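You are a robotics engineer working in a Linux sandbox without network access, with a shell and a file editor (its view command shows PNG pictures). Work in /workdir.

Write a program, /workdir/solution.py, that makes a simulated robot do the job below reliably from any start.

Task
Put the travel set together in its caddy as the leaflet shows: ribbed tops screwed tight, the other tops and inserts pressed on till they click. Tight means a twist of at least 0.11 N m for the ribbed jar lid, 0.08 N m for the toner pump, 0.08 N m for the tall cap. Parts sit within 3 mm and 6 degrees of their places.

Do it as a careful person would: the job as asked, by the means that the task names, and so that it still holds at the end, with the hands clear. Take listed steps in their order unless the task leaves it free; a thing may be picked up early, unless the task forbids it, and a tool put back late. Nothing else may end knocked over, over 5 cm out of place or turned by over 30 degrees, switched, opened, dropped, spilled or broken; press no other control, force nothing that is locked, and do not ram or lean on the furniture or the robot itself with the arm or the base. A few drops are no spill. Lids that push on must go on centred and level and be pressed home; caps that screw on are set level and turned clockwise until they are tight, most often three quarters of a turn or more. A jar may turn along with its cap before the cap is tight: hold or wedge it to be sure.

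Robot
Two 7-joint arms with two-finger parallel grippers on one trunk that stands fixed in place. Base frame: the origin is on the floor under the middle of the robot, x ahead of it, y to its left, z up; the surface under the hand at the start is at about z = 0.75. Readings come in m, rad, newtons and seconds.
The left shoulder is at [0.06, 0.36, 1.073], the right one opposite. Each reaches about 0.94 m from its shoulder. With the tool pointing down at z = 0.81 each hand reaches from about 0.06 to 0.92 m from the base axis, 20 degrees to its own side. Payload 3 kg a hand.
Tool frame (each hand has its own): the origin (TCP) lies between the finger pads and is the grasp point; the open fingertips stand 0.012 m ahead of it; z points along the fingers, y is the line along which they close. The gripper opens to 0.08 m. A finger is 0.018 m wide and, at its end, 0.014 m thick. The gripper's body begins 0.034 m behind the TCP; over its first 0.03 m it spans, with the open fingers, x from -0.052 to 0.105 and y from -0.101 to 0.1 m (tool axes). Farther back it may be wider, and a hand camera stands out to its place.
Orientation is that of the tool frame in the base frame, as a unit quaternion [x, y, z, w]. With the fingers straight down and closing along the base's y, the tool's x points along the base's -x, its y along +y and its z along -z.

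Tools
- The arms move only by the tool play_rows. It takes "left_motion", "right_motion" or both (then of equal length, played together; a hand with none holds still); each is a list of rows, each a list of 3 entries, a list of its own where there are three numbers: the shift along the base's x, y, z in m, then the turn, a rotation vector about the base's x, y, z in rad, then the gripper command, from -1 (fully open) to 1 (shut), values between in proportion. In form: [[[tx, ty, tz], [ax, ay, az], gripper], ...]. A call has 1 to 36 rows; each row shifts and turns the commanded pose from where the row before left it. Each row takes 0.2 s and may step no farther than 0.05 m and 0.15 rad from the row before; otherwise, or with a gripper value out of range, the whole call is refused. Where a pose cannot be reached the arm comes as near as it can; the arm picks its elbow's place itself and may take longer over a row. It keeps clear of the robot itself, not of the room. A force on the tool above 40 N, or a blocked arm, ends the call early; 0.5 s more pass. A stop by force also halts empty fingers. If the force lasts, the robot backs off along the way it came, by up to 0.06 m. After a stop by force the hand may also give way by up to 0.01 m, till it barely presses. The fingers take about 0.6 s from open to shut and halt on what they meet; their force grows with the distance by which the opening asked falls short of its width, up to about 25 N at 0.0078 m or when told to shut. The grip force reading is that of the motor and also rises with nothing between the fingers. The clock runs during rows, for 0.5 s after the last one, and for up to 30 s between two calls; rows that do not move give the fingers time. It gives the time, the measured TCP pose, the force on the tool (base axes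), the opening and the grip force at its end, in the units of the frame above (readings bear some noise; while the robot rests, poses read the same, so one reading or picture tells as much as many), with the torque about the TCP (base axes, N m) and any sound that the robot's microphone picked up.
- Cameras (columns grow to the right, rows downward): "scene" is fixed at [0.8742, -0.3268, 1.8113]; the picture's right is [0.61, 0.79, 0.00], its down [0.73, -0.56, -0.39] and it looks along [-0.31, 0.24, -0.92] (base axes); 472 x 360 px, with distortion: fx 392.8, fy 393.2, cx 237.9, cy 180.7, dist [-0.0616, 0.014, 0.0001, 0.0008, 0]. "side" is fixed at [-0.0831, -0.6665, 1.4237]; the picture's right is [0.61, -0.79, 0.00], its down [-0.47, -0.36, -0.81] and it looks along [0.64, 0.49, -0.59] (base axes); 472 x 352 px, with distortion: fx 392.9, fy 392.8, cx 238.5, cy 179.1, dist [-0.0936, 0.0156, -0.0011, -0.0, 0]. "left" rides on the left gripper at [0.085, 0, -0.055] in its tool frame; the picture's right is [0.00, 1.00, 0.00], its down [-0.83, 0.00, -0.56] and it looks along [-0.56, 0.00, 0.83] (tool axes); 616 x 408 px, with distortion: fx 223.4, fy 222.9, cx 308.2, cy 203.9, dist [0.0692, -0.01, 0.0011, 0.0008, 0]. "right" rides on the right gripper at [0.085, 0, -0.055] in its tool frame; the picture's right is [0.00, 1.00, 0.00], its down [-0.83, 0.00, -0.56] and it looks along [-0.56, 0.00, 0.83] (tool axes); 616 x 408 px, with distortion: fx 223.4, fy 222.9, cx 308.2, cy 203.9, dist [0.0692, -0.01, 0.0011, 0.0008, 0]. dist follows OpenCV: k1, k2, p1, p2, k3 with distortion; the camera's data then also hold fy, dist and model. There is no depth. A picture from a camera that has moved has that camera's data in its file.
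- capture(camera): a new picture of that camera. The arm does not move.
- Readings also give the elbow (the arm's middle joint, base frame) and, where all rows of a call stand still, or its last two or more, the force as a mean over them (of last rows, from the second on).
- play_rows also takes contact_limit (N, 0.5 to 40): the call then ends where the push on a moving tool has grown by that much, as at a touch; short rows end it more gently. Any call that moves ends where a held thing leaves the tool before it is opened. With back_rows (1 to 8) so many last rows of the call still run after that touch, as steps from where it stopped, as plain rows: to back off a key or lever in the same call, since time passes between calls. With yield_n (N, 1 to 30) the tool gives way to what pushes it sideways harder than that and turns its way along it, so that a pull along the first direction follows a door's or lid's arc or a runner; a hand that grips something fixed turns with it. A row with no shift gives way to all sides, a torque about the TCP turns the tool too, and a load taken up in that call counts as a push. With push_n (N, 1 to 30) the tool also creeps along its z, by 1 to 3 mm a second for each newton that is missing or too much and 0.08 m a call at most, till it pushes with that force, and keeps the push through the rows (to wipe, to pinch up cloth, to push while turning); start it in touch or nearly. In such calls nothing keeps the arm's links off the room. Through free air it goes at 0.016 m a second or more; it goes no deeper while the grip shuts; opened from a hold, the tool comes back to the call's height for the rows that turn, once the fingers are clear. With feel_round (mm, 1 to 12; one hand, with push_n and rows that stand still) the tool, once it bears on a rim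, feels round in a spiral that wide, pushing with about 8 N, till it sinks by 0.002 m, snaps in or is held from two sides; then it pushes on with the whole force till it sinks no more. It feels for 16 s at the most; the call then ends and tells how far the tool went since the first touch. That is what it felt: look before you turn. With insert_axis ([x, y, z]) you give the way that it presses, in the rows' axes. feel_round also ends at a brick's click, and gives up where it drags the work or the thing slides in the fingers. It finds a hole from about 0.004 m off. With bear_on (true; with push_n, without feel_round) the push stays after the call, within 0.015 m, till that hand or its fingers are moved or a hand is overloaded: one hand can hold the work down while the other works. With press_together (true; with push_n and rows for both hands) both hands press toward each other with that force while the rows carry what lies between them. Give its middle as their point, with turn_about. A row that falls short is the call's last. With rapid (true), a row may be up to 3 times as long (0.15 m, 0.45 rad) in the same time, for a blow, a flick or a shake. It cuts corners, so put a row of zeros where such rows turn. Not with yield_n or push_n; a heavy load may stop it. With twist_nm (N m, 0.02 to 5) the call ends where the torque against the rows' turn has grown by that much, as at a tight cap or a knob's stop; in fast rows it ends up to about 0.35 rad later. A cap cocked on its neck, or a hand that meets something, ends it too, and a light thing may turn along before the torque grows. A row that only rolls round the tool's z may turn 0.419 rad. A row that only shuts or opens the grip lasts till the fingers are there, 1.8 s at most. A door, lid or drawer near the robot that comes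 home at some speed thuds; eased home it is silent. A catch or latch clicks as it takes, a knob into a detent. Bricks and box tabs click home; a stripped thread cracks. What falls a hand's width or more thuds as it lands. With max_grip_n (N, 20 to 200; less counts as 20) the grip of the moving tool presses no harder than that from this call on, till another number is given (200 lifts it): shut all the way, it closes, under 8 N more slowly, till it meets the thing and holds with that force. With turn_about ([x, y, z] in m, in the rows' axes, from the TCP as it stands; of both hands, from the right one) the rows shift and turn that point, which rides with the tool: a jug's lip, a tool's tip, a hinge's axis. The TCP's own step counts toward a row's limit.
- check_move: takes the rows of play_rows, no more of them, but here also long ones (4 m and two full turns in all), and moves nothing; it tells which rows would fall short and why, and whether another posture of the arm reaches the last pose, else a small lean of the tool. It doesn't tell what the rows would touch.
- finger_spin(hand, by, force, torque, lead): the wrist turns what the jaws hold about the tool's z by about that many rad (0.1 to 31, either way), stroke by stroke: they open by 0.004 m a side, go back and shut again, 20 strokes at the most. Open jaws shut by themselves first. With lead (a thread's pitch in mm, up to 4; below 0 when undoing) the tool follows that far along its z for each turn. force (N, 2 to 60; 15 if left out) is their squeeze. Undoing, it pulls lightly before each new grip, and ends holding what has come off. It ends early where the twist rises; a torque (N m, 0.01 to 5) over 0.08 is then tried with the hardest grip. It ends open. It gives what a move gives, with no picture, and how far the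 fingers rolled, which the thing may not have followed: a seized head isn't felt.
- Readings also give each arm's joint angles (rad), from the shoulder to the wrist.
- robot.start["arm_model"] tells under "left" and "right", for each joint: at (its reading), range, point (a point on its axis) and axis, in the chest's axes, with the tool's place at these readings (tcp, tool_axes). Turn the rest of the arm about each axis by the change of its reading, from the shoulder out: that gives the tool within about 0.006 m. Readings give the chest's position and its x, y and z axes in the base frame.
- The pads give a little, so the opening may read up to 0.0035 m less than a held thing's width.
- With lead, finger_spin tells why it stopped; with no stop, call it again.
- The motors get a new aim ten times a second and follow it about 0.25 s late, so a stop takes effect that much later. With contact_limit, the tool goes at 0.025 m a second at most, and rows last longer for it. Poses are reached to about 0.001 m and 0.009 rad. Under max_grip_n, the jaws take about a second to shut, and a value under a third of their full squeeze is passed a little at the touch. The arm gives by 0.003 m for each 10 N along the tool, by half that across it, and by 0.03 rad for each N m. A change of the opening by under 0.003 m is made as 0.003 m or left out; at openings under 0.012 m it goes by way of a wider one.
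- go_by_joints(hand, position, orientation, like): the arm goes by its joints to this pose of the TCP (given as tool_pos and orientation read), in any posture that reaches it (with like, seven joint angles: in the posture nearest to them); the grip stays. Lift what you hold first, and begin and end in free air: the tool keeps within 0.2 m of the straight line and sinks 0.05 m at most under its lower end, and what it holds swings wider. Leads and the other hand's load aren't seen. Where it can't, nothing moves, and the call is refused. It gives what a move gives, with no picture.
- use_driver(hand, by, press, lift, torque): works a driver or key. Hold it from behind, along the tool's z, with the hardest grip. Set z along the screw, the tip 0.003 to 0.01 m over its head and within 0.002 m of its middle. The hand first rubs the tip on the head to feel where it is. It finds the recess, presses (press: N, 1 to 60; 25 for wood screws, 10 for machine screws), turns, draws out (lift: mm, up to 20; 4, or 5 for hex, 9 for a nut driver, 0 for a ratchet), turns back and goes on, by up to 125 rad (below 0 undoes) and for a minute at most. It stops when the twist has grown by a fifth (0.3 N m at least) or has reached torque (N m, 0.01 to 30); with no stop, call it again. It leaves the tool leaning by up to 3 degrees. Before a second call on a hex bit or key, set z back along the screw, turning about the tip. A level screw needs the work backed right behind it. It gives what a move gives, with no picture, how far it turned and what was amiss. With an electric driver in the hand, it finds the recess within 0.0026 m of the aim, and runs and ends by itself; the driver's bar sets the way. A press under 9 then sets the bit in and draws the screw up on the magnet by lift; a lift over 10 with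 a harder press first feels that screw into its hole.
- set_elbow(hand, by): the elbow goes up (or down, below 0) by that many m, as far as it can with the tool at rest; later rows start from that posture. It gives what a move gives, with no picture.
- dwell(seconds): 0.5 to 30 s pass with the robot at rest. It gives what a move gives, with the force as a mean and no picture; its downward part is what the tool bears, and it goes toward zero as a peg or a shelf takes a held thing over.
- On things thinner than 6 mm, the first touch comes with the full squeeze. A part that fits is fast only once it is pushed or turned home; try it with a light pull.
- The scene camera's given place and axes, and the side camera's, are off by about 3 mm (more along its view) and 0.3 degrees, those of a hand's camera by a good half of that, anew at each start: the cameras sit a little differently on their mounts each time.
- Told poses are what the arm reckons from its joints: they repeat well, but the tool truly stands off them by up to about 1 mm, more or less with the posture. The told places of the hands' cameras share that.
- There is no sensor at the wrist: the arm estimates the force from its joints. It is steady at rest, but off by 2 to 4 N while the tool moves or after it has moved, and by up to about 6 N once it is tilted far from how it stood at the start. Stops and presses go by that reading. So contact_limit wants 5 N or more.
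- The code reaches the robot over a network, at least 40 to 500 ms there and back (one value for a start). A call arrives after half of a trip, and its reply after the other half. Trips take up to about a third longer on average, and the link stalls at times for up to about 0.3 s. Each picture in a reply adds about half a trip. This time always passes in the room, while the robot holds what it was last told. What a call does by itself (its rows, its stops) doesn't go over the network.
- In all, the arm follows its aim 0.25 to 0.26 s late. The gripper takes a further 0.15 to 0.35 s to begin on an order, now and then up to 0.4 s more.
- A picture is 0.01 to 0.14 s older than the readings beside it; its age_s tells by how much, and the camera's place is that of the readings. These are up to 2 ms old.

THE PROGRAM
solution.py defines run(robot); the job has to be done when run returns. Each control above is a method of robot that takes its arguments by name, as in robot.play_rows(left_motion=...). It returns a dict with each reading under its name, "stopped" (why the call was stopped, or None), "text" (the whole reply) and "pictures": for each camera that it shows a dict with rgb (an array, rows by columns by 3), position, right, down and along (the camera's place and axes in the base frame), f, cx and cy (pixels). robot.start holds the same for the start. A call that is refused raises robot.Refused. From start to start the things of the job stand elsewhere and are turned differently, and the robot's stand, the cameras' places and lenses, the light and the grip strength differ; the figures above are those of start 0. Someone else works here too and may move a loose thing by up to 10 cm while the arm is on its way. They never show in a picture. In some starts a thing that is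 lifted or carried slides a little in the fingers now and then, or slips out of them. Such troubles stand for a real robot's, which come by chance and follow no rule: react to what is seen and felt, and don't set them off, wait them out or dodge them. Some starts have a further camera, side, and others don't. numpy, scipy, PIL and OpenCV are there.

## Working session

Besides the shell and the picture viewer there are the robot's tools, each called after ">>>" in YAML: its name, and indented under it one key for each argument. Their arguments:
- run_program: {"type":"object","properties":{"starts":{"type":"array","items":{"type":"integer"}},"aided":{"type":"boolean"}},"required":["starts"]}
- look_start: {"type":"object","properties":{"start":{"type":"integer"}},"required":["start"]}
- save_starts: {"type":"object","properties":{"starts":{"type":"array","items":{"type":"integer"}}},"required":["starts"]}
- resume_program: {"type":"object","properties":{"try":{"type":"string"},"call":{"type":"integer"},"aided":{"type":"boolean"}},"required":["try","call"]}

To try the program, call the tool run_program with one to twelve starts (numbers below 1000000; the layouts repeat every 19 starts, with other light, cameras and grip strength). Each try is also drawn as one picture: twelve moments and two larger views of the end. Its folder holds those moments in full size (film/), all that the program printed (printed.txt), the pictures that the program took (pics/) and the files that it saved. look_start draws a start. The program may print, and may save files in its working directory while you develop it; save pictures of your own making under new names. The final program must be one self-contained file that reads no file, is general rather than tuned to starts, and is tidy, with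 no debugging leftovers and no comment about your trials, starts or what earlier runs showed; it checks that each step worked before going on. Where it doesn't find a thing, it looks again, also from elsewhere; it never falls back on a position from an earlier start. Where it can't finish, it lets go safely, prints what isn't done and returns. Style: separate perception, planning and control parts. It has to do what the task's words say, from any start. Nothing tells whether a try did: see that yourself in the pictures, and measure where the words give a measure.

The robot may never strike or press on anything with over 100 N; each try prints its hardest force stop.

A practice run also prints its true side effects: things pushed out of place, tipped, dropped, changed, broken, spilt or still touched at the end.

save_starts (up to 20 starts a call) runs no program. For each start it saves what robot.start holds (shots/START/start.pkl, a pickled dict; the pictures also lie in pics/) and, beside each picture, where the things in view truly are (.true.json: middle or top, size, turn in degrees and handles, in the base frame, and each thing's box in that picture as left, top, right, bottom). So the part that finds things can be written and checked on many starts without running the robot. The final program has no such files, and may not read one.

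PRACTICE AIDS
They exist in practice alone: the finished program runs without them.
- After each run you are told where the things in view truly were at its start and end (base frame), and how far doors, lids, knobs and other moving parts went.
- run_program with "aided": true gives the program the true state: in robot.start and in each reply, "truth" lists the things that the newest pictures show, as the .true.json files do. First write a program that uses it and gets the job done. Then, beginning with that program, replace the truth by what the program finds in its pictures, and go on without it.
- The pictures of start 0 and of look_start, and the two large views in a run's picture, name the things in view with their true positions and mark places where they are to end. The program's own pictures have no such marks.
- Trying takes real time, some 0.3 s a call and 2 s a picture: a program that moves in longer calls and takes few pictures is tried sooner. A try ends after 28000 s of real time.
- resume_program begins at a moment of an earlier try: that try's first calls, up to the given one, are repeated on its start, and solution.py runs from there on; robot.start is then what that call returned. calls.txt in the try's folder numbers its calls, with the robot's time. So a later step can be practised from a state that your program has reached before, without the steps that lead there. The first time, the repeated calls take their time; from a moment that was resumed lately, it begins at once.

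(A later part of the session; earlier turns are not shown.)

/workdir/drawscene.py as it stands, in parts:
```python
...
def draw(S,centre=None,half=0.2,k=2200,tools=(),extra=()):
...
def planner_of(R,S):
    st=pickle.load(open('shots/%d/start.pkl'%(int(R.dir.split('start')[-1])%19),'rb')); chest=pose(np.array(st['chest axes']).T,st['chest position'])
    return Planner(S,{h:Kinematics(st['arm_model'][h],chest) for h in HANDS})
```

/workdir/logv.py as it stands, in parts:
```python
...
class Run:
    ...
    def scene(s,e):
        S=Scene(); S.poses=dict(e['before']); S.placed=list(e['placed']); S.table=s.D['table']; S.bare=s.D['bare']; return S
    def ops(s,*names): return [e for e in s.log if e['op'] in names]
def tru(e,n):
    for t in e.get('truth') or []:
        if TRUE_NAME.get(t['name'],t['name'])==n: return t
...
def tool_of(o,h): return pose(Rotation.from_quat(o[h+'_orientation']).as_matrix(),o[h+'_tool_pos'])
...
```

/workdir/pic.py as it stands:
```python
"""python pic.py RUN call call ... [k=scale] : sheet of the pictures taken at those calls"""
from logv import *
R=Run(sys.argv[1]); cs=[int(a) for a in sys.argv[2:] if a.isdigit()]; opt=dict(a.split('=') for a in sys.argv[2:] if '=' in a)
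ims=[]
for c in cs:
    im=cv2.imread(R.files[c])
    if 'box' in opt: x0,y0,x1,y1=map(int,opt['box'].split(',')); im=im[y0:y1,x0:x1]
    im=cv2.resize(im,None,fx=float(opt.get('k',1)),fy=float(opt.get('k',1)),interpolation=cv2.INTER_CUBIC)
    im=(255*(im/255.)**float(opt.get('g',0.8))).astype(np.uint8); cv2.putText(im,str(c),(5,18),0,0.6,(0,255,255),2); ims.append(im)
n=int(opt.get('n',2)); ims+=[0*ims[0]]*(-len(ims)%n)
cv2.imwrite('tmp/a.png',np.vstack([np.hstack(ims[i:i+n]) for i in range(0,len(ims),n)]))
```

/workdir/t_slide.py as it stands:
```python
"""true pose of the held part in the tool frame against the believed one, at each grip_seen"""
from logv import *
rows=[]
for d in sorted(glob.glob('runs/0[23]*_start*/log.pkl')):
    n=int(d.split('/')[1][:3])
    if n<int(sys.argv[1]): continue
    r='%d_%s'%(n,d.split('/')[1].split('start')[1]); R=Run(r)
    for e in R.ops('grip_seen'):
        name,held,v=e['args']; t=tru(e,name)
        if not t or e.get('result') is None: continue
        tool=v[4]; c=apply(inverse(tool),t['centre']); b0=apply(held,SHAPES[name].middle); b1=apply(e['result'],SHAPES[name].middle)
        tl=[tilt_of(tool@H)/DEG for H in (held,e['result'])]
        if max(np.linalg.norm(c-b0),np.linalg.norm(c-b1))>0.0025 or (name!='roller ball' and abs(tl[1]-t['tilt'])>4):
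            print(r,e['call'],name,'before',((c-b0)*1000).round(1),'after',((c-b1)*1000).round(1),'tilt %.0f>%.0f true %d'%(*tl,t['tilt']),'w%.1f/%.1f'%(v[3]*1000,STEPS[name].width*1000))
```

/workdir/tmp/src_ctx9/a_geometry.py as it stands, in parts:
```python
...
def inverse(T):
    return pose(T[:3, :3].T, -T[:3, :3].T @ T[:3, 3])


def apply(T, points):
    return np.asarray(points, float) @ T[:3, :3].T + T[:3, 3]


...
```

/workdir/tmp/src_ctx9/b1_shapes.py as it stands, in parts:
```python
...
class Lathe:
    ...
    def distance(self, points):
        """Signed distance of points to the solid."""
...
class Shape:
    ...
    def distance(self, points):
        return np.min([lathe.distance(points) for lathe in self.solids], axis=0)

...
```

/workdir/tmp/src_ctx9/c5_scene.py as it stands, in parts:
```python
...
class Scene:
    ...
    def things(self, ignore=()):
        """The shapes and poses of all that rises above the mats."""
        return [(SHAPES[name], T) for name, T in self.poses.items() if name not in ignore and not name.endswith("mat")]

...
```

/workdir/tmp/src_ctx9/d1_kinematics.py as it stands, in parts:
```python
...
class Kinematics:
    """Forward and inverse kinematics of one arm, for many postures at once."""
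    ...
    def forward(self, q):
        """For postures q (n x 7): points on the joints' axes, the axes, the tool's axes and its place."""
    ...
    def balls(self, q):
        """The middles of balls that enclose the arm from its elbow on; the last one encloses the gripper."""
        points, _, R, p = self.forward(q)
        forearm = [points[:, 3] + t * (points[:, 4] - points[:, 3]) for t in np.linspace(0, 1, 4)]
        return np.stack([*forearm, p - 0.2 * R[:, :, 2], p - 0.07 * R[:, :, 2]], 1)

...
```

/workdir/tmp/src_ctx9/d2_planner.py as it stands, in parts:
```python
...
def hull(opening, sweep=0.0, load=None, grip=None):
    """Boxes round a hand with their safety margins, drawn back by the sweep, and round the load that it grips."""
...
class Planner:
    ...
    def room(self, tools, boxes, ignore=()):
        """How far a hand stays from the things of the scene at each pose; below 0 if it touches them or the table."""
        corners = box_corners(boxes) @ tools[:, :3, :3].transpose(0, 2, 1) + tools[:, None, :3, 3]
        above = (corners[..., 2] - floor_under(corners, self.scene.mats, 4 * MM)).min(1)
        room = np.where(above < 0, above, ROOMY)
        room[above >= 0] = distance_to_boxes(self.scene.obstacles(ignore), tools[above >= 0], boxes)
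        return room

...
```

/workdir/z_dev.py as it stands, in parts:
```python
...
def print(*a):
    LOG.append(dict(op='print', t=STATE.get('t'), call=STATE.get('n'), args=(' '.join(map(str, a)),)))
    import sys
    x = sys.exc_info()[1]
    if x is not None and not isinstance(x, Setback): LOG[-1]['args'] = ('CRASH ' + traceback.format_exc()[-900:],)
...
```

```bash
cd /workdir && sed -i "s/name,held,v=e\['args'\]; t=tru(e,name)/name,held,v=e['args']; t=tru(e,name); v=v[-1] if isinstance(v,list) else v/" t_slide.py && python t_slide.py 29 | awk '{k=$1" "$3" "$4; if (c[k]++<5) print}'
```

```text
29_4 54 brush handle before [-6.9  0.6  5.1] after [-5.9  0.6  4.3] tilt 6>3 true 23 w22.7/23.6
33_3 235 talc shaker before [ 0.8 -0.6 20.5] after [ 0.8 -0.6 20.5] tilt 0>0 true 1 w36.7/37.8
33_3 254 talc shaker before [ 0.4  0.6 20.4] after [ 0.4  0.6 20.4] tilt 0>0 true 1 w36.7/37.8
33_3 273 talc shaker before [ 0.3  0.  20.4] after [ 0.3  0.  20.4] tilt 0>0 true 1 w36.7/37.8
33_3 290 talc shaker before [-15.4   2.   14.1] after [-3.7  2.  12.9] tilt 0>63 true 45 w37.0/37.8
33_3 292 talc shaker before [-9.7  0.9  6.6] after [-9.7  0.9  6.6] tilt 12>12 true 17 w36.5/37.8
33_3 761 toner pump before [-0.8  0.6  2.4] after [-0.8  0.6  2.4] tilt 0>0 true 2 w25.3/27.2
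33_3 1057 toner pump before [ 3.  -0.1  0.4] after [-1.7  0.1  5.9] tilt 0>13 true 1 w25.5/27.2
33_3 1059 toner pump before [-1.5  0.1  6.2] after [-1.5  0.1  6.2] tilt 90>90 true 77 w25.5/27.2
33_3 1083 toner pump before [ 1.9 -0.3  2.9] after [-0.6 -0.3 -0.3] tilt 0>2 true 0 w25.7/27.2
33_39 322 toner pump before [ 1.2 -0.2  2.4] after [ 1.6 -0.2 -2. ] tilt 0>3 true 1 w25.9/27.2
33_42 263 roller bottle before [-0.2 -0.1 19.2] after [-1.6 -0.  11.7] tilt 0>5 true 0 w33.5/34.4
33_42 282 roller bottle before [-2.5 -0.4 11.2] after [-0.9 -0.3  1.3] tilt 0>9 true 9 w33.5/34.4
33_42 512 tall cap before [-0.7 -0.1  0.4] after [ 1.3 -0.1 -0.1] tilt 0>0 true 8 w34.1/34.4
33_44 270 talc shaker before [-0.5 -0.8  1.3] after [-0.5 -0.8  1.3] tilt 0>0 true 5 w37.1/37.8
33_44 515 pump button before [ 1.  -0.3  0.7] after [ 1.  -0.3  0.7] tilt 0>0 true 5 w17.0/17.6
33_44 591 narrow cover before [ 0.  -0.1 -0.5] after [ 0.  -0.1 -0.5] tilt 7>7 true 172 w25.6/26.0
33_44 609 narrow cover before [1.4 0.2 0. ] after [1.4 0.2 0. ] tilt 0>0 true 180 w26.2/26.0
33_44 630 narrow cover before [ 1.5 -0.5 -0.3] after [ 1.5 -0.5 -0.3] tilt 0>0 true 180 w26.2/26.0
33_44 651 narrow cover before [1.8 0.  0.2] after [1.8 0.  0.2] tilt 0>0 true 180 w26.2/26.0
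33_44 670 narrow cover before [ 1.  -0.3  0.2] after [-1.2 -0.3  2.2] tilt 0>0 true 180 w26.2/26.0
33_46 508 narrow cover before [ 0.8 -0.3  0.5] after [ 0.8 -0.3  0.5] tilt 14>14 true 165 w25.5/26.0
33_46 528 narrow cover before [ 0.3 -0.4 -0. ] after [ 0.3 -0.4 -0. ] tilt 0>0 true 180 w26.2/26.0
33_46 549 narrow cover before [ 0.8 -0.6 -0.1] after [ 0.8 -0.6 -0.1] tilt 0>0 true 180 w26.2/26.0
33_46 570 narrow cover before [-0.1 -0.7 -0.3] after [-0.1 -0.7 -0.3] tilt 0>0 true 180 w26.2/26.0
33_46 589 narrow cover before [ 0.9 -1.1  0.2] after [-0.9 -1.1  1.6] tilt 0>0 true 180 w26.2/26.0
33_47 228 roller bottle before [-1.9  0.6  2.4] after [-1.9  0.6  2.4] tilt 90>90 true 89 w33.9/34.4
```

```bash
cd /workdir && python logv.py 33_3 322 392 c | grep -v capture | cut -c1-200
```

```text
0 t0 survey [] True (50s)
      322 t627 play l n2 d=[ 0.   0.  46.6] -> [304.2 103.4 939.9] yaw -120 lean 39.9 F=[1 0 0] Mz 0.20 w56.0 g0  
      323 t630 go_b l n0 d= -> [394.1 197.6 940.6] yaw 85 lean 50.1 F=[-1 -1 -2] Mz 0.33 w56.0 g0  
      324 t632 play l n6 d=[ -46.6    0.4 -114.9] -> [347.5 198.1 824.5] yaw 83 lean 50.1 F=[1 0 0] Mz 0.23 w56.0 g0  
      326 t634 play l n4 d=[ 69.7  -7.  -14.6] -> [417.3 191.6 810.5] yaw 83 lean 50.0 F=[ 1 -1  0] Mz 0.26 w56.0 g0  
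327 t634 confirm talc shaker True: e=[ 0.  -2.4  0.2] tilt 90/90 -> e=[-0.  -0.3  0.1] tilt 90/90
      328 t639 play l n4 d=[ -4.3 -37.8 -33.6] conta=8-> [412.9 153.4 776.5] yaw 85 lean 49.8 F=[ 0 -1 -1] Mz 0.32 w56.0 g0  
      329 t641 play l n2 d=[0. 0. 0.] -> [412.7 153.1 776.7] yaw 85 lean 49.8 F=[ 0 -2 -1] Mz 0.31 w37.2 g42  
      330 t642 play l n2 d=[ 0.  0. 20.] -> [413.  153.4 796.9] yaw 85 lean 49.7 F=[ 2 -2 -2] Mz 0.12 w37.2 g43  
330 t642 set_down ['left', 'floor']  (16s)
      331 t648 play l n25 d=[ 11.1 -34.9  33.5] -> [424.2 119.2 830.5] yaw -90 lean 40.1 F=[ 0  0 -2] Mz 0.07 w37.2 g43  
332 t648 grip_seen talc shaker d=[0. 0. 0.] rot 0.0
      333 t651 play l n1 d=[ -0.1  -0.2 -22. ] conta=7-> [424.2 118.9 808.6] yaw -90 lean 40.1 F=[ 0 -2  1] Mz 0.31 w37.2 g43  
      334 t653 play l n7 d=[-0.1 -0.1 -9.1] conta=7-> [424.2 119.  801.1] yaw -90 lean 40.0 F=[0 0 0] Mz 0.25 w37.2 g43 stopped in row 7 (left hand): the force  
      335 t654 play l n2 d=[0. 0. 0.] -> [424.1 119.  801.1] yaw -90 lean 40.0 F=[ 1 -1  0] Mz 0.24 w69.3 g0  
      336 t656 play l n3 d=[ 0.2 33.6 40. ] -> [424.4 152.6 840.3] yaw -90 lean 39.9 F=[ 0 -3 -2] Mz 0.24 w69.3 g0  
      337 t658 play l n2 d=[0. 0. 0.] -> [424.2 152.5 840.3] yaw -90 lean 40.4 F=[ 0 -3 -2] Mz 0.23 w29.3 g0  
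337 t658 next_move talc shaker -> talc shaker left lean 0 w38 seat cpu 0
      338 t660 play l n8 d=[ 10.  -94.7  27.4] -> [434.9  57.3 868.2] yaw -80 lean 0.2 F=[ 0 -1 -1] Mz 0.20 w29.3 g0  
      340 t662 play l n4 d=[-10.6  59.3 -15. ] -> [424.2 117.3 852.9] yaw -80 lean 0.3 F=[0 0 1] Mz 0.24 w56.3 g0  
341 t662 confirm talc shaker True: e=[-0.  -1.  -0.4] tilt 0/0 -> e=[-0.2 -0.4 -0.2] tilt 0/0
      342 t667 play l n4 d=[ -0.3   0.5 -51.9] conta=8-> [423.9 117.6 801.5] yaw -80 lean 0.2 F=[ 0 -1  0] Mz 0.20 w56.3 g0  
      343 t669 play l n2 d=[0. 0. 0.] -> [423.8 117.7 801.5] yaw -80 lean 0.2 F=[ 0 -1  0] Mz 0.22 w37.2 g44  
      344 t670 play l n2 d=[ 0.  0. 20.] -> [423.7 117.9 820.9] yaw -80 lean 0.2 F=[ 0  0 -1] Mz 0.18 w37.2 g43  
344 t670 insert ['left', 'seat']  ERR Setback('the left hand did not get through') (15s)
344 t670 find_socket ['left', 'seat']  ERR Setback('the left hand did not get through') (15s)
      345 t673 play l n9 d=[ -25.3 -241.3   31.6] -> [ 398.5 -124.2  852.7] yaw -122 lean 0.4 F=[ 0 -1 -1] Mz 0.20 w37.2 g44  
      347 t675 play l n4 d=[ 32.2  50.9 -15. ] -> [430.  -73.8 838.5] yaw -123 lean 0.6 F=[-6 -2  2] Mz 0.04 w37.2 g42  
348 t675 grip_seen talc shaker d=[0. 0. 0.] rot 0.0
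348 t675 follow_socket talc shaker False 
      349 t678 play l n9 d=[-112.6   61.2   55.3] -> [318.3 -11.7 892.8] yaw -140 lean 40.1 F=[ 0  0 -2] Mz 0.26 w37.0 g43  
      351 t682 play l n6 d=[ 115.9 -100.2   16.1] -> [ 433.6 -113.2  908.9] yaw -140 lean 20.0 F=[0 1 0] Mz 0.21 w37.0 g43  
      353 t684 play l n6 d=[-115.9  -59.6  -15.9] -> [ 327.4 -167.7  909.2] yaw -139 lean 38.5 F=[ 0  1 -2] Mz 0.16 w37.0 g43  
      354 t685 play l n1 d=[ 0.  0. 30.] -> [ 327.6 -167.5  938.8] yaw -139 lean 38.4 F=[ 0 -1 -2] Mz 0.10 w37.0 g43  
354 t685 print Setback: the left hand did not get through.
354 t685 put_aside ['left']  (12s)
354 t685 set_down ['left', 'floor']  (12s)
      355 t689 play l n12 d=[  96.5  269.6 -107.7] -> [423.9 102.3 831.6] yaw -120 lean 0.3 F=[0 2 0] Mz 0.26 w37.0 g42  
356 t689 grip_seen talc shaker d=[0. 0. 0.] rot 0.0
      357 t691 play l n1 d=[  0.   -0.1 -22.1] conta=7-> [424.1 102.6 819. ] yaw -120 lean 0.2 F=[0 0 1] Mz 0.24 w37.0 g42 stopped in row 1 (left hand): the force  
      358 t693 play l n2 d=[0. 0. 0.] -> [424.1 102.6 819. ] yaw -120 lean 0.2 F=[ 0 -1  0] Mz 0.24 w70.0 g0  
      359 t695 play l n3 d=[ 0.   0.1 52.2] -> [425.1 102.1 871.4] yaw -120 lean 0.4 F=[ 1  0 -2] Mz 0.12 w70.0 g0  
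      360 t697 play l n2 d=[0. 0. 0.] -> [425.1 102.1 871.4] yaw -120 lean 0.3 F=[ 1  0 -2] Mz 0.11 w30.0 g0  
360 t697 next_move talc shaker -> talc shaker left lean 0 w38 seat cpu 0
360 t697 pick []  ERR Setback('the talc shaker is not quite where it seemed to be') (4s)
      361 t699 play l n6 d=[ -1.3 -60.5  -3.1] -> [423.4  41.4 868.5] yaw -91 lean 0.2 F=[0 0 0] Mz 0.23 w30.0 g0  
      363 t701 play l n4 d=[  0.8  60.2 -15.1] -> [424.7 101.9 853.2] yaw -91 lean 0.1 F=[ 0 -2 -1] Mz 0.26 w56.0 g0  
364 t701 confirm talc shaker True: e=[ 13.  -39.   13.6] tilt 0/90 -> e=[-0.8 -0.7 -0.3] tilt 90/90
364 t701 print Setback: the talc shaker is not quite where it seemed to be.
364 t701 next_move talc shaker -> talc shaker left lean 30 w38 floor cpu 9
      365 t713 play l n6 d=[ 55.7  48.  -15.7] -> [480.2 149.9 837.2] yaw -88 lean 30.1 F=[-1  0  0] Mz 0.35 w56.0 g0  
      367 t715 play l n4 d=[-70.   -2.7 -14.9] -> [409.7 147.5 822.2] yaw -88 lean 30.1 F=[0 0 1] Mz 0.16 w56.0 g0  
368 t715 confirm talc shaker True: e=[-0.8 -0.7 -0.3] tilt 90/90 -> e=[-0.8 -0.9  0.1] tilt 90/90
      369 t719 play l n4 d=[  1.1 -26.4 -44.7] conta=8-> [410.7 120.9 777.2] yaw -88 lean 30.1 F=[ 0 -1  1] Mz 0.31 w56.0 g0  
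      370 t721 play l n2 d=[0. 0. 0.] -> [411.  121.1 777.4] yaw -88 lean 30.1 F=[ 0 -1  1] Mz 0.32 w36.7 g43  
      371 t722 play l n2 d=[ 0.  0. 20.] -> [410.5 121.  797.3] yaw -88 lean 30.1 F=[ 1 -2 -2] Mz 0.11 w36.7 g43  
371 t722 set_down ['left', 'floor']  ERR Setback('the left hand did not get through') (8s)
      372 t724 play l n4 d=[  0.    0.  142.5] -> [410.8 121.5 939.5] yaw -88 lean 30.0 F=[ 1 -1 -2] Mz 0.20 w36.7 g42  
      373 t727 go_b l n0 d= -> [421.6 111.8 939.9] yaw -120 lean 47.8 F=[-1 -2 -2] Mz 0.09 w36.7 g43  
      374 t730 play l n6 d=[  -0.5    0.2 -136.5] -> [421.9 110.4 817.3] yaw -118 lean 47.6 F=[-2  2  2] Mz 0.01 w36.7 g43 stopped in row 6 (left hand): the force  
      375 t730 play l n1 d=[ 0.  0. 30.] -> [422.3 111.5 846.5] yaw -119 lean 47.8 F=[-1 -1 -2] Mz 0.00 w36.7 g43  
375 t730 print Setback: the left hand did not get through.
375 t730 put_aside ['left']  (10s)
375 t730 set_down ['left', 'floor']  (10s)
      376 t734 play l n7 d=[ -3.  -11.6 -43.6] -> [419.4  99.7 803.3] yaw -150 lean 47.9 F=[2 0 0] Mz 0.24 w36.7 g43  
377 t734 grip_seen talc shaker d=[-3.2 -0.1  5.6] rot 1.4
      378 t736 play l n1 d=[ -1.8  -1.2 -15.8] conta=7-> [417.4  98.  788.9] yaw -150 lean 47.8 F=[1 0 0] Mz 0.26 w36.7 g43 stopped in row 1 (left hand): the force  
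      379 t738 play l n2 d=[0. 0. 0.] -> [417.4  98.  788.9] yaw -150 lean 47.8 F=[1 0 0] Mz 0.27 w69.8 g0  
      380 t739 play l n3 d=[-33.3 -19.6  35.1] -> [383.7  78.5 823.9] yaw -150 lean 47.8 F=[ 1  1 -1] Mz 0.18 w69.8 g0  
      381 t741 play l n2 d=[0. 0. 0.] -> [384.2  78.9 823.8] yaw -150 lean 47.8 F=[ 0  1 -1] Mz 0.17 w29.7 g0  
381 t741 next_move talc shaker -> talc shaker left lean 0 w38 seat cpu 0
381 t741 pick []  ERR Setback('the talc shaker is not quite where it seemed to be') (6s)
      382 t745 play l n13 d=[ 39.  -39.5  44.2] -> [423.6  38.8 868.1] yaw -85 lean 0.1 F=[0 0 0] Mz 0.29 w29.7 g0  
      384 t747 play l n4 d=[ -4.9  59.8 -15. ] -> [418.5  98.7 852.9] yaw -85 lean 0.2 F=[2 0 1] Mz 0.28 w55.8 g0  
385 t747 confirm talc shaker True: e=[-47.7 -24.3  13.6] tilt 0/90 -> e=[-2.8 -5.  -0.1] tilt 90/90
385 t747 print Setback: the talc shaker is not quite where it seemed to be.
385 t747 next_move talc shaker -> talc shaker left lean 50 w38 floor cpu 13
385 t747 pick []  ERR Setback('the left hand did not get through') (20s)
      386 t763 play l n9 d=[-40.9 -11.3 -25.5] -> [377.8  87.5 827.9] yaw -96 lean 50.3 F=[ 1  0 -1] Mz 0.24 w55.8 g0  
      388 t765 play l n4 d=[ 67.5 -18.1 -15.1] -> [448.9  68.5 833.6] yaw -92 lean 50.6 F=[0 3 2] Mz 0.34 w55.8 g0 stopped in row 4 (left hand): the force  
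      389 t766 play l n1 d=[ 0.  0. 30.] -> [447.8  68.6 862.5] yaw -93 lean 50.4 F=[ 1  0 -3] Mz 0.21 w55.8 g0  
389 t766 print Setback: the left hand did not get through.
389 t766 next_move talc shaker -> talc shaker left lean 50 w38 floor cpu 11
389 t766 pick []  ERR Setback('the toner pump, toner bottle has been moved') (14s)
      390 t779 play l n4 d=[-71.1  18.9 -35.7] -> [376.6  87.8 826.8] yaw -97 lean 50.4 F=[ 0  0 -1] Mz 0.28 w55.8 g0  
      392 t781 play l n4 d=[ 67.9 -18.2 -14.8] -> [442.9  67.7 815. ] yaw -96 lean 50.3 F=[-8  2 11] Mz -0.01 w55.0 g0  
```

```bash
cd /workdir && python summ.py 33_3 | cut -c3500-9000 | sed 's/ | [0-9]* unseen socket toner pump//g; s/Setback: //g' | cut -c1-3000; python - <<'EOF'
from logv import *
R=Run('33_3'); last=None
for e in R.log:
    if e['op']=='call' and e['name']=='capture':
        t=tru(e['reply'],'caddy')
        if t:
            k=(tuple(np.round(t['centre'][:2],3)),t['yaw'])
            if last is None or np.abs(np.subtract(k[0],last[0])).max()>0.004 or abs(k[1]-last[1])>3: print(e['call'],k); last=k
EOF
python pic.py 33_3 532 353
```

```text
ot to be seen. | 577 put_aside ('right', 2) | 592 t1144 confirm toner pump False: e=[  73.9 -143.    31.5] tilt 0/88 -> none | 592 the toner pump has been moved. | 592 search ('toner pump',) | 598 found toner pump e=[-1.5 -0.7 -0. ] tilt 90/88 | 598 plan toner pump:  stand w27 | 621 the place for the toner pump is not to be seen. | 621 put_aside ('left', 0) | 637 the place for the toner pump is not to be seen. | 637 put_aside ('left', 1) | 653 the place for the toner pump is not to be seen. | 653 put_aside ('left', 2) | 655 t1228 grip_seen toner pump d=[-0.8  0.1  2.6] rot 0.1 | 665 t1243 confirm toner pump False: e=[ -27.1 -134.    31.5] tilt 0/90 -> none | 665 the toner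 pump has been moved. | 665 search ('toner pump',) | 671 found toner pump e=[ 1.4 -1.4 -4.8] tilt 76/90 | 671 plan toner pump:  stand w27 | 679 the toner pump is not quite where it seemed to be. | 679 plan toner pump:  stand w27 | 686 the fingers met something on their way to the toner pump. | 686 plan toner pump:  stand w27 | 692 the fingers met something on their way to the toner pump. | 692 plan toner pump:  stand w27 | 698 the fingers met something on their way to the toner pump. | 698 plan toner pump:  stand w27 | 704 the fingers met something on their way to the toner pump. | 704 plan toner pump:  stand w27 | 727 the place for the toner pump is not to be seen. | 727 put_aside ('left', 0) | 743 the place for the toner pump is not to be seen. | 743 put_aside ('left', 1) | 759 the place for the toner pump is not to be seen. | 759 put_aside ('left', 2) | 770 t1406 confirm toner pump False: e=[ 35.9 -57.   31.5] tilt 0/90 -> none | 770 the toner pump has been moved. | 770 search ('toner pump',) | 776 found toner pump e=[-0.9 -0.5  0.6] tilt 90/90 | 776 plan toner pump:  stand w27 | 801 the place for the toner pump is not to be seen. | 801 put_aside ('left', 0) | 817 the place for the toner pump is not to be seen. | 817 put_aside ('left', 1) | 833 the place for the toner pump is not to be seen. | 833 put_aside ('left', 2) | 844 t1510 confirm toner pump False: e=[  5.  -92.   31.5] tilt 0/88 -> none | 844 the toner pump has been moved. | 844 search ('toner pump',) | 850 found toner pump e=[-0.6 -1.1  0.3] tilt 90/88 | 850 plan toner pump:  stand w27 | 875 the place for the toner pump is not to be seen. | 875 put_aside ('right', 0) | 891 the place for the toner pump is not to be seen. | 891 put_aside ('right', 1) | 907 the place for the toner pump is not to be seen. | 907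 put_aside ('right', 2) | screw cap True 560/451 z831 | 971 plan talc shaker:  floor w38 | 989 the toner pump has been moved. | 989 search ('toner pump',) | 998 found toner pump e=[ 0.2 -0.7  0.4] tilt 90/89 | 1034 plan toner pump:  stand w27 | 1053 t1883 grip_seen toner pump d=[ 0.1 -0.1  2.1] rot 0.1 | 1057 t1887 grip_seen toner pump d=[  9.6  -0.3 -14.5] rot 13.2 | 1057 the place for the toner pump is not to be seen. | 1057 put_aside ('right', 0) | 1064 plan toner pump:  stand w27 | 1083 t1932 grip_seen toner pu
3 ((np.float64(0.49), np.float64(-0.116)), 117.0)
290 ((np.float64(0.426), np.float64(-0.013)), 85.0)
348 ((np.float64(0.434), np.float64(-0.017)), 89.0)
391 ((np.float64(0.447), np.float64(-0.016)), 83.0)Traceback (most recent call last):
  File "/workdir/pic.py", line 6, in <module>
    im=cv2.imread(R.files[c])
                  ~~~~~~~^^^
KeyError: 532
```

View /workdir/runs/033_start3/film.png

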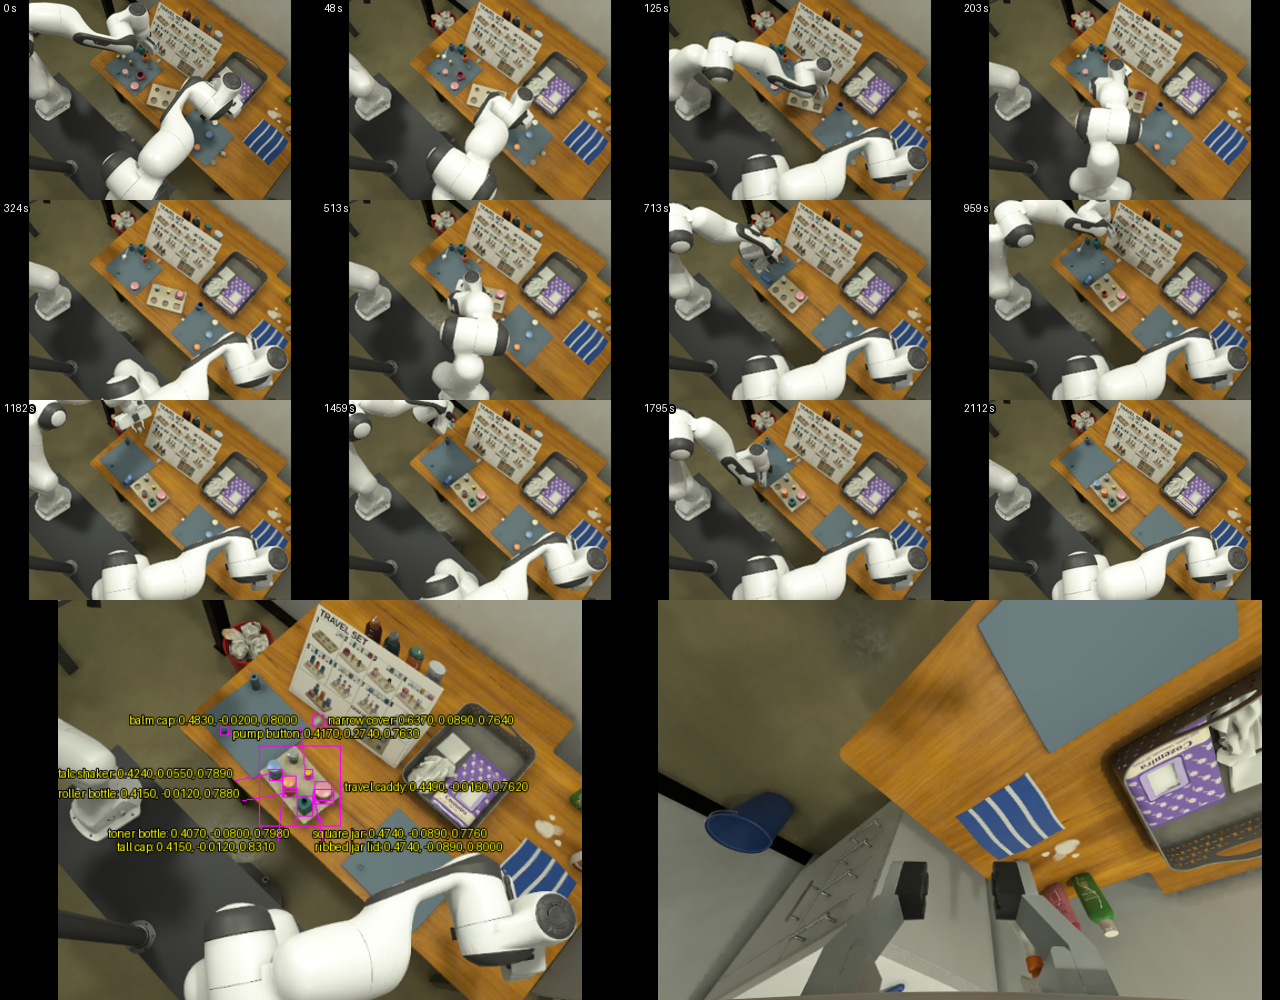

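```bash
cd /workdir && cat > dd.sh <<'EOF'
# digest without repeats
python summ.py $1 | python -c "
import sys,re,collections
for l in sys.stdin:
    seen=collections.Counter(); out=[]
    for p in l.strip().replace('Setback: ','').split(' | '):
        k=re.sub(r'[-\d. ]+','',p); seen[k]+=1
        if seen[k]<=2: out.append(p)
    print(' | '.join(out)[:${2:-2500}])
"
EOF
bash dd.sh 33_13; bash dd.sh 33_55;  bash dd.sh 33_50; bash dd.sh 33_53
```

```text
== 33_13 grip 40: 27 plan brush handle: talc shaker floor w38 | 41 plan brush handle:  shove w51 | 50 search ('brush handle',) | 59 found brush handle e=[ 0.5  0.8 -0.1] tilt 90/90 | 59 plan brush handle:  floor w54 | 73 plan brush handle:  floor w23 | 115 STOP stopped in row 5 (right hand): the held thing left the tool; the comma | 115 the lip balm slipped out of the fingers. | 115 search ('lip balm',) | 122 found lip balm e=[ 0.4 -0.3 -0.7] tilt 0/0 | 148 STOP stopped in row 13 (right hand): the held thing left the tool; the comm | 148 the square jar slipped out of the fingers. | 148 search ('square jar',) | 155 found square jar e=[ 0.8 -0.1 -0. ] tilt 10/10 | 155 plan square jar:  floor w47 | 190 plan brush head:  floor w31 | 215 t426 grip_seen brush head d=[ 0.  -0.1  2.3] rot 0.0 | 239 plan wide cover:  floor w32 | screw lid True 465/450 z800 | 404 click sifter True x7 | 430 plan toner pump:  floor w27 | 444 plan toner pump:  stand w27 | 450 STOP stopped in row 6 (right hand): the arm was blocked; the commanded pose | 451 the right hand did not get through. | 451 plan toner pump:  stand w27 | 456 STOP stopped in row 6 (right hand): the arm was blocked; the commanded pose | 457 the right hand did not get through. | 462 STOP stopped in row 6 (right hand): the arm was blocked (hand on something  | screw pump True 852/541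 z815 | 585 the left hand did not get through. | 587 the left hand did not get through. | REFUSED go_by_joints | REFUSED go_by_joints | 616 the right arm cannot change its posture. | 616 the right arm cannot change its posture. | 621 the left arm cannot change its posture. | 901 Not done: roller ball, pump button, tall cap, narrow cover.
== 33_55 grip 32: 44 plan lip balm:  floor w19 | 59 plan lip balm:  floor w19 | 153 the talc cap has been moved. | 153 search ('talc cap',) | 159 found talc cap p=[ 489. -243.  766.] tilt 0 | 177 plan balm cap:  floor w20 | 182 plan balm cap:  floor w20 | screw lid True 465/449 z800 | 322 feel sifter short 4.8 x13 | 343 feel sifter short 4.3 x13 | 380 the sifter does not go in. | 380 put_aside ('right', 0) | 382 t678 grip_seen sifter d=[ 4.9 -0.  -3.1] rot 17.7 | 426 plan toner pump:  stand w27 | screw pump True 595/539 z815 | screw cap True 565/450 z831 | 595 there is no way for the left hand. | 595 there is no way for the left hand. | 595 Not done: narrow cover.
== 33_50 grip 41: 63 plan square jar:  floor w47 | 79 plan square jar:  floor w47 | 93 plan square jar:  floor w47 | 298 the wide cover is not quite where it seemed to be. | 354 plan roller bottle:  floor w34 | 361 the fingers met something on their way to the roller bottle. | 361 plan roller bottle:  floor w34 | 367 the fingers met something on their way to the roller bottle. | 408 feel roller bottle short -0.0 x3 | 473 plan toner pump:  floor w27 | 489 plan toner pump:  stand w27 | screw pump True 625/541 z815 | screw cap True 565/450 z831 | 668 click narrow cover True x7 | 1091 Not done: square jar, cream refill, jar lid.
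== 33_53 grip 42: REFUSED go_by_joints | screw lid True 465/451 z800 | 288 plan toner pump:  floor w27 | 304 plan toner pump:  neck w27 | 334 unseen socket toner pump | 344 unseen socket toner pump | 370 the place for the toner pump is not to be seen. | 370 put_aside ('right', 0) | 376 search ('toner bottle',) | 382 found toner bottle none | 392 found toner bottle e=[ 321.7 -189.8   20.4] tilt 37/90 | toner pump none | 392 search ('toner pump',) | 401 found toner pump none | 411 found toner pump none | screw cap True 550/450 z831 | 497 plan toner bottle:  shove w21 | 503 t903 confirm toner bottle False: e=[ 321.7 -189.8   20.4] tilt 37/90 -> none | 503 the toner bottle has been moved. | 503 search ('toner bottle',) | 509 found toner bottle e=[ 133.  -308.5   40.5] tilt 12/90 | 515 t924 confirm toner bottle False: e=[ 133.  -308.5   40.5] tilt 12/90 -> none | 515 the toner bottle has been moved. | 521 found toner bottle none | 542 plan toner bottle:  floor w35 | 889 Not done: toner bottle, toner pump, pump button, narrow cover.
```

```bash
cd /workdir && python logv.py 33_13 444 470 c | grep -v capture | cut -c1-220 | head -30; python logv.py 33_13 578 622 c | grep -v capture | cut -c1-220 | head -42; python - <<'EOF'
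from logv import *
R=Run('33_13')
for e in R.log:
    if e['op']=='call' and e.get('call') in (450,456,462,583,584,585,586) and e['name']!='capture':
        o=e['reply']; print(e['call'],o['stopped'],o['left_joint angles'],o['right_joint angles'],np.round(o['left_tool_pos'],2),np.round(o['right_tool_pos'],2),o['text'][:300] if e['call'] in(584,) else '')
print(set(e['refused'] for e in R.log if 'refused' in e))
EOF
```

```text
0 t0 survey [] True (45s)
      444 t830 play l n2 d=[0. 0. 0.] -> [383.  171.  824.1] yaw 0 lean 0.1 F=[ 1  0 -1] Mz -0.08 w18.6 g0  
444 t830 next_move toner pump -> toner pump right lean 45 w27 stand cpu 2
444 t830 pick []  ERR Setback('the right hand did not get through') (20s)
      445 t837 play l n20 d=[ 36.6 448.9 275.4] -> [ 421.3  618.8 1099.9] yaw 40 lean 0.3 F=[1 1 0] Mz -0.14 w18.6 g0  
      446 t843 play r n27 d=[   5.   721.4 -248.2] -> [424.8 101.4 852.1] yaw -0 lean 44.8 F=[4 0 2] Mz 0.05 w23.6 g0  
      448 t845 play r n3 d=[ 0.   0.  88.2] -> [424.8 101.1 940. ] yaw -0 lean 44.7 F=[ 3 -2  3] Mz -0.06 w45.6 g0  
      449 t846 go_b r n0 d= -> [425.4 171.1 940. ] yaw -0 lean 45.2 F=[ 2 -1  1] Mz -0.11 w45.6 g0  
      450 t848 play r n6 d=[  -0.7   -0.1 -133.3] -> [423.5 171.7 812.4] yaw 1 lean 45.0 F=[ 2 -2  2] Mz -0.02 w45.6 g0 stopped in row 6 (right hand): the arm w 
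      451 t849 play r n1 d=[ 0.  0. 30.] -> [423.4 171.4 841.7] yaw 0 lean 44.9 F=[3 0 2] Mz -0.04 w45.6 g0  
451 t849 print Setback: the right hand did not get through.
451 t849 next_move toner pump -> toner pump right lean 45 w27 stand cpu 2
451 t849 pick []  ERR Setback('the right hand did not get through') (10s)
      452 t853 play r n4 d=[  1.3 -70.6   9.5] -> [424.2 100.6 851.6] yaw 0 lean 45.0 F=[2 0 3] Mz 0.02 w45.6 g0  
      454 t855 play r n3 d=[ 0.   0.  88.3] -> [424.7 101.2 939.7] yaw -0 lean 44.9 F=[2 1 1] Mz 0.05 w45.6 g0  
      455 t856 go_b r n0 d= -> [424.9 171.  939.7] yaw 0 lean 45.0 F=[3 0 2] Mz 0.10 w45.6 g0  
      456 t858 play r n6 d=[  -0.2   -0.  -133. ] -> [424.6 170.5 812.4] yaw -0 lean 45.0 F=[ 5 -2  2] Mz 0.13 w45.6 g0 stopped in row 6 (right hand): the arm w 
      457 t859 play r n1 d=[ 0.  0. 30.] -> [424.7 170.6 843. ] yaw -0 lean 45.0 F=[ 3 -1  2] Mz -0.19 w45.6 g0  
457 t859 print Setback: the right hand did not get through.
457 t859 next_move toner pump -> toner pump right lean 45 w27 stand cpu 2
457 t859 pick []  ERR Setback('the right hand did not get through') (9s)
      458 t862 play r n4 d=[  0.1 -69.5   9.1] -> [424.4 101.  853.1] yaw 0 lean 45.2 F=[3 1 4] Mz -0.05 w45.6 g0  
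      460 t864 play r n3 d=[ 0.   0.  87.9] -> [423.9 100.9 940. ] yaw -0 lean 45.0 F=[ 4 -2  3] Mz -0.13 w45.6 g0  
      461 t865 go_b r n0 d= -> [425.7 170.9 939.5] yaw -0 lean 45.0 F=[ 3 -2  2] Mz -0.11 w45.6 g0  
      462 t867 play r n6 d=[  -1.     0.1 -132.8] -> [423.5 170.8 808.6] yaw -0 lean 45.4 F=[ 2 -1  2] Mz -0.05 w45.6 g0 stopped in row 6 (right hand): the arm w 
      463 t868 play r n1 d=[ 0.  0. 30.] -> [423.4 170.9 838.1] yaw -0 lean 45.4 F=[2 2 2] Mz 0.16 w45.6 g0  
463 t868 print Setback: the right hand did not get through.
463 t868 next_move toner pump -> toner pump right lean 45 w27 stand cpu 2
      464 t872 play r n4 d=[  1.3 -69.8  13.2] -> [425.  101.2 851.9] yaw -0 lean 44.9 F=[1 2 3] Mz 0.10 w45.6 g0  
      466 t874 play r n3 d=[ 0.   0.  88.2] -> [424.8 100.9 939.5] yaw -0 lean 44.9 F=[2 0 0] Mz 0.04 w45.6 g0  
0 t0 survey [] True (45s)
      578 t1050 play l n3 d=[  0.6  -1.1 -15.3] -> [ 389.1 -140.6  852.8] yaw -48 lean 0.1 F=[ 1  1 -2] Mz -0.06 w36.8 g39  
578 t1050 feel_in short 0.1 tol 2.0 calls 1
      579 t1053 play l n15 d=[ -0.1   0.  -21.3] conta=7-> [ 389.2 -141.4  835. ] yaw -49 lean 0.1 F=[1 2 4] Mz 0.03 w36.8 g38  
579 t1053 click_on ['left', 'talc cap'] True (6s)
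      580 t1056 play l n8 d=[ 0.   0.  -7.6] conta=12-> [ 389.1 -141.1  834.3] yaw -49 lean 0.2 F=[1 2 1] Mz -0.03 w36.8 g39 stopped in row 7 (left hand): the force  snap
      581 t1057 play l n2 d=[0. 0. 0.] -> [ 389.1 -141.1  834.3] yaw -49 lean 0.2 F=[ 1  1 -1] Mz -0.05 w69.6 g0  
      582 t1058 play l n2 d=[ 0.2 -0.1 45. ] -> [ 389.2 -140.9  877.9] yaw -49 lean 0.2 F=[ 1  1 -1] Mz -0.04 w69.6 g0  
      583 t1060 play l n2 d=[0. 0. 0.] -> [ 389.  -141.   878.3] yaw -49 lean 0.2 F=[1 1 0] Mz -0.04 w29.6 g0  
583 t1060 next_move roller ball -> roller ball left lean 0 w20 seat cpu 0
583 t1060 pick []  ERR Setback('the left hand did not get through') (5s)
      584 t1063 play l n16 d=[-190.  -127.9  -44.1] -> [ 207.  -263.   878.1] yaw -146 lean 0.2 F=[ 2  2 -2] Mz -0.11 w29.6 g0  
      585 t1065 play l n1 d=[ 0.  0. 30.] -> [ 206.7 -262.6  906.1] yaw -145 lean 0.1 F=[ 0  1 -2] Mz -0.07 w29.6 g0  
585 t1065 print Setback: the left hand did not get through.
585 t1065 next_move roller ball -> roller ball left lean 0 w20 seat cpu 0
585 t1065 pick []  ERR Setback('the left hand did not get through') (2s)
      586 t1066 play l n4 d=[ -7.5  -6.3 -71.9] -> [ 206.8 -262.6  906.1] yaw -145 lean 0.1 F=[ 0  1 -2] Mz -0.08 w29.6 g0  
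      587 t1067 play l n1 d=[ 0.  0. 30.] -> [ 206.8 -262.6  906.1] yaw -145 lean 0.1 F=[ 0  1 -2] Mz -0.07 w29.6 g0  
587 t1067 print Setback: the left hand did not get through.
587 t1067 next_move roller ball -> roller ball left lean 0 w20 seat cpu 0
587 t1067 pick []  ERR Setback('the left hand did not get through') (2s)
      588 t1068 play l n4 d=[ -7.6  -6.4 -71.3] -> [ 206.8 -262.6  906.1] yaw -145 lean 0.1 F=[ 0  1 -2] Mz -0.07 w29.6 g0  
      589 t1069 play l n1 d=[ 0.  0. 30.] -> [ 206.9 -262.6  906.1] yaw -145 lean 0.1 F=[ 0  1 -2] Mz -0.08 w29.6 g0  
589 t1069 print Setback: the left hand did not get through.
589 t1069 next_move roller ball -> roller ball left lean 0 w20 seat cpu 0
589 t1069 pick []  ERR Setback('the left hand did not get through') (2s)
      590 t1070 play l n4 d=[ -7.7  -6.4 -71.3] -> [ 206.8 -262.6  906.1] yaw -145 lean 0.1 F=[ 0  1 -2] Mz -0.09 w29.6 g0  
      591 t1071 play l n1 d=[ 0.  0. 30.] -> [ 206.8 -262.6  906.1] yaw -145 lean 0.1 F=[ 0  1 -2] Mz -0.06 w29.6 g0  
591 t1071 print Setback: the left hand did not get through.
591 t1071 next_move roller ball -> roller ball left lean 0 w20 seat cpu 0
591 t1071 pick []  ERR Setback('the left hand did not get through') (2s)
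      592 t1072 play l n4 d=[ -7.6  -6.4 -71.3] -> [ 206.8 -262.6  906.1] yaw -145 lean 0.1 F=[ 0  1 -2] Mz -0.07 w29.6 g0  
      593 t1073 play l n1 d=[ 0.  0. 30.] -> [ 206.8 -262.6  906.1] yaw -145 lean 0.1 F=[ 0  1 -2] Mz -0.07 w29.6 g0  
593 t1073 print Setback: the left hand did not get through.
593 t1073 next_move roller ball -> roller ball left lean 0 w20 seat cpu 0
593 t1073 pick []  ERR Setback('the left hand did not get through') (2s)
      594 t1074 play l n4 d=[ -7.6  -6.4 -71.3] -> [ 206.8 -262.6  906.1] yaw -145 lean 0.1 F=[ 0  1 -2] Mz -0.06 w29.6 g0  
      595 t1075 play l n1 d=[ 0.  0. 30.] -> [ 206.8 -262.6  906.1] yaw -145 lean 0.1 F=[ 0  1 -2] Mz -0.10 w29.6 g0  
595 t1075 print Setback: the left hand did not get through.
595 t1075 next_move roller ball -> roller ball left lean 0 w20 seat cpu 0
595 t1075 pick []  ERR Setback('the left hand did not get through') (2s)
      596 t1076 play l n4 d=[ -7.6  -6.4 -71.3] -> [ 206.8 -262.6  906.1] yaw -145 lean 0.1 F=[ 0  1 -2] Mz -0.06 w29.6 g0  
450 stopped in row 6 (right hand): the arm was blocked; the commanded pose is now the measured one [-0.241, -0.354, -0.351, 2.347, -0.131, 1.136, 0.185] [0.668, 1.007, 0.211, 1.232, 0.37, 1.492, 0.686] [0.42 0.62 1.1 ] [0.42 0.17 0.81] 
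456 stopped in row 6 (right hand): the arm was blocked; the commanded pose is now the measured one [-0.241, -0.353, -0.351, 2.347, -0.131, 1.136, 0.185] [0.651, 0.998, 0.229, 1.253, 0.368, 1.473, 0.689] [0.42 0.62 1.1 ] [0.42 0.17 0.81] 
462 stopped in row 6 (right hand): the arm was blocked (hand on something outside); the commanded pose is now the measured one [-0.241, -0.354, -0.351, 2.346, -0.131, 1.136, 0.183] [0.667, 1.014, 0.211, 1.232, 0.377, 1.491, 0.686] [0.42 0.62 1.1 ] [0.42 0.17 0.81] 
583 None [0.586, 0.454, 0.415, 2.026, -0.271, 0.716, 0.321] [-0.494, -0.335, -0.12, 2.349, -0.042, 1.127, 0.112] [ 0.39 -0.14  0.88] [ 0.42 -0.62  1.1 ] 
584 None [0.689, 0.663, 0.721, 1.838, -0.569, 0.857, -0.85] [-0.494, -0.335, -0.12, 2.349, -0.042, 1.127, 0.112] [ 0.21 -0.26  0.88] [ 0.42 -0.62  1.1 ] time_s: 1063.3
left_tool_pos: [0.207, -0.263, 0.8781]
left_orientation: [0.956, 0.295, 0.001, 0.001]
left_wrist_force: [2.1, 2.0, -1.8]
left_torque: [-0.04, 0.24, -0.11]
left_width: 0.0296
left_grasp_force: 0.0
left_joint angles: [0.689, 0.663, 0.721, 1.838, -0.569, 0.857, -0.85]
left_elbow: [0.213,
585 None [0.667, 0.616, 0.754, 1.84, -0.531, 0.899, -0.869] [-0.494, -0.335, -0.12, 2.349, -0.042, 1.127, 0.112] [ 0.21 -0.26  0.91] [ 0.42 -0.62  1.1 ] 
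586 None [0.667, 0.616, 0.754, 1.84, -0.531, 0.899, -0.869] [-0.494, -0.335, -0.12, 2.349, -0.042, 1.127, 0.112] [ 0.21 -0.26  0.91] [ 0.42 -0.62  1.1 ] 
{'it found no way there; nothing moved'}
```

```bash
cd /workdir && cat > t.py <<'EOF'
from drawscene import *
R=Run('33_13')
for e in R.log:
    if e['op']=='call' and e.get('call') in (584,586) : print(e['reply']['text'].split('chest')[-1][-500:]); print([k for k in e['reply']])
e=[e for e in R.ops('next_move') if e['call']==444][0]; S=R.scene(e); P=planner_of(R,S)
o=[c for c in R.log if c['op']=='call' and c.get('call')==462][0]['reply']; T=tool_of(o,'right'); q=np.array(o['right_joint angles'])
print('room',P.room(T[None],hull(0.045)),'balls',P.kinematics['right'].balls(q)[0].round(3), S.poses['leaflet'].round(3))
for n,(sh,X) in zip([n for n in S.poses if not n.endswith('mat')],S.things()):
    d=sh.distance(apply(inverse(X),P.kinematics['right'].balls(q)[0]))-Kinematics.BALLS
    if d[:-1].min()<0.04: print(n,d.round(3))
print(P.kinematics['right'].forward(q)[0][0].round(3))
cv2.imwrite('tmp/a.png',draw(S,T[:3,3],0.25,1400,[(T,0.045)])[...,::-1])
EOF
python t.py; ls runs/033_start13/film | head -20; grep -n "450\|462" runs/033_start13/calls.txt | head -5
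```

```text
 axes: [[1.0, 0.0, 0.0], [0.0, 1.0, 0.0001], [0.0, -0.0001, 1.0]]
stops so far: 3
['stopped', 'text', 'time_s', 'left_tool_pos', 'left_orientation', 'left_wrist_force', 'left_torque', 'left_width', 'left_grasp_force', 'left_joint angles', 'left_elbow', 'left hand out of reach, approached as far as the arm can', 'right_tool_pos', 'right_orientation', 'right_wrist_force', 'right_torque', 'right_width', 'right_grasp_force', 'right_joint angles', 'right_elbow', "left joints allow a turn about the tool's z of", 'chest position', 'chest axes', 'stops so far', 'truth']
 axes: [[1.0, 0.0, 0.0], [0.0, 1.0, 0.0], [0.0, 0.0, 1.0]]
stops so far: 3
['stopped', 'text', 'time_s', 'left_tool_pos', 'left_orientation', 'left_wrist_force', 'left_torque', 'left_width', 'left_grasp_force', 'left_joint angles', 'left_elbow', 'left hand out of reach, approached as far as the arm can', 'right_tool_pos', 'right_orientation', 'right_wrist_force', 'right_torque', 'right_width', 'right_grasp_force', 'right_joint angles', 'right_elbow', "left joints allow a turn about the tool's z of", 'chest position', 'chest axes', 'stops so far', 'truth']
room [0.01] balls [[ 0.29 -0.15  1.17]
 [ 0.37 -0.06  1.11]
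 [ 0.45  0.03  1.06]
 [ 0.52  0.12  1.  ]
 [ 0.57  0.17  0.95]
 [ 0.47  0.17  0.86]] [[ 0.86  0.01  0.52  0.51]
 [-0.01  1.   -0.01  0.15]
 [-0.52 -0.    0.86  0.75]
 [ 0.    0.    0.    1.  ]]
leaflet [ 0.32  0.23  0.13  0.04 -0.01 -0.04]
[[ 0.06 -0.36  1.07]
 [ 0.06 -0.36  1.07]
 [ 0.27 -0.19  1.24]
 [ 0.29 -0.15  1.17]
 [ 0.52  0.12  1.  ]
 [ 0.52  0.12  1.  ]
 [ 0.49  0.17  0.88]]
00_0s.png
01_39s.png
02_108s.png
03_154s.png
04_221s.png
05_313s.png
06_488s.png
07_681s.png
08_889s.png
09_1048s.png
10_1224s.png
11_1390s.png
229:229 450.9 s play_rows
236:236 462.1 s play_rows
450:450 848.5 s play_rows
462:462 867.3 s play_rows
```

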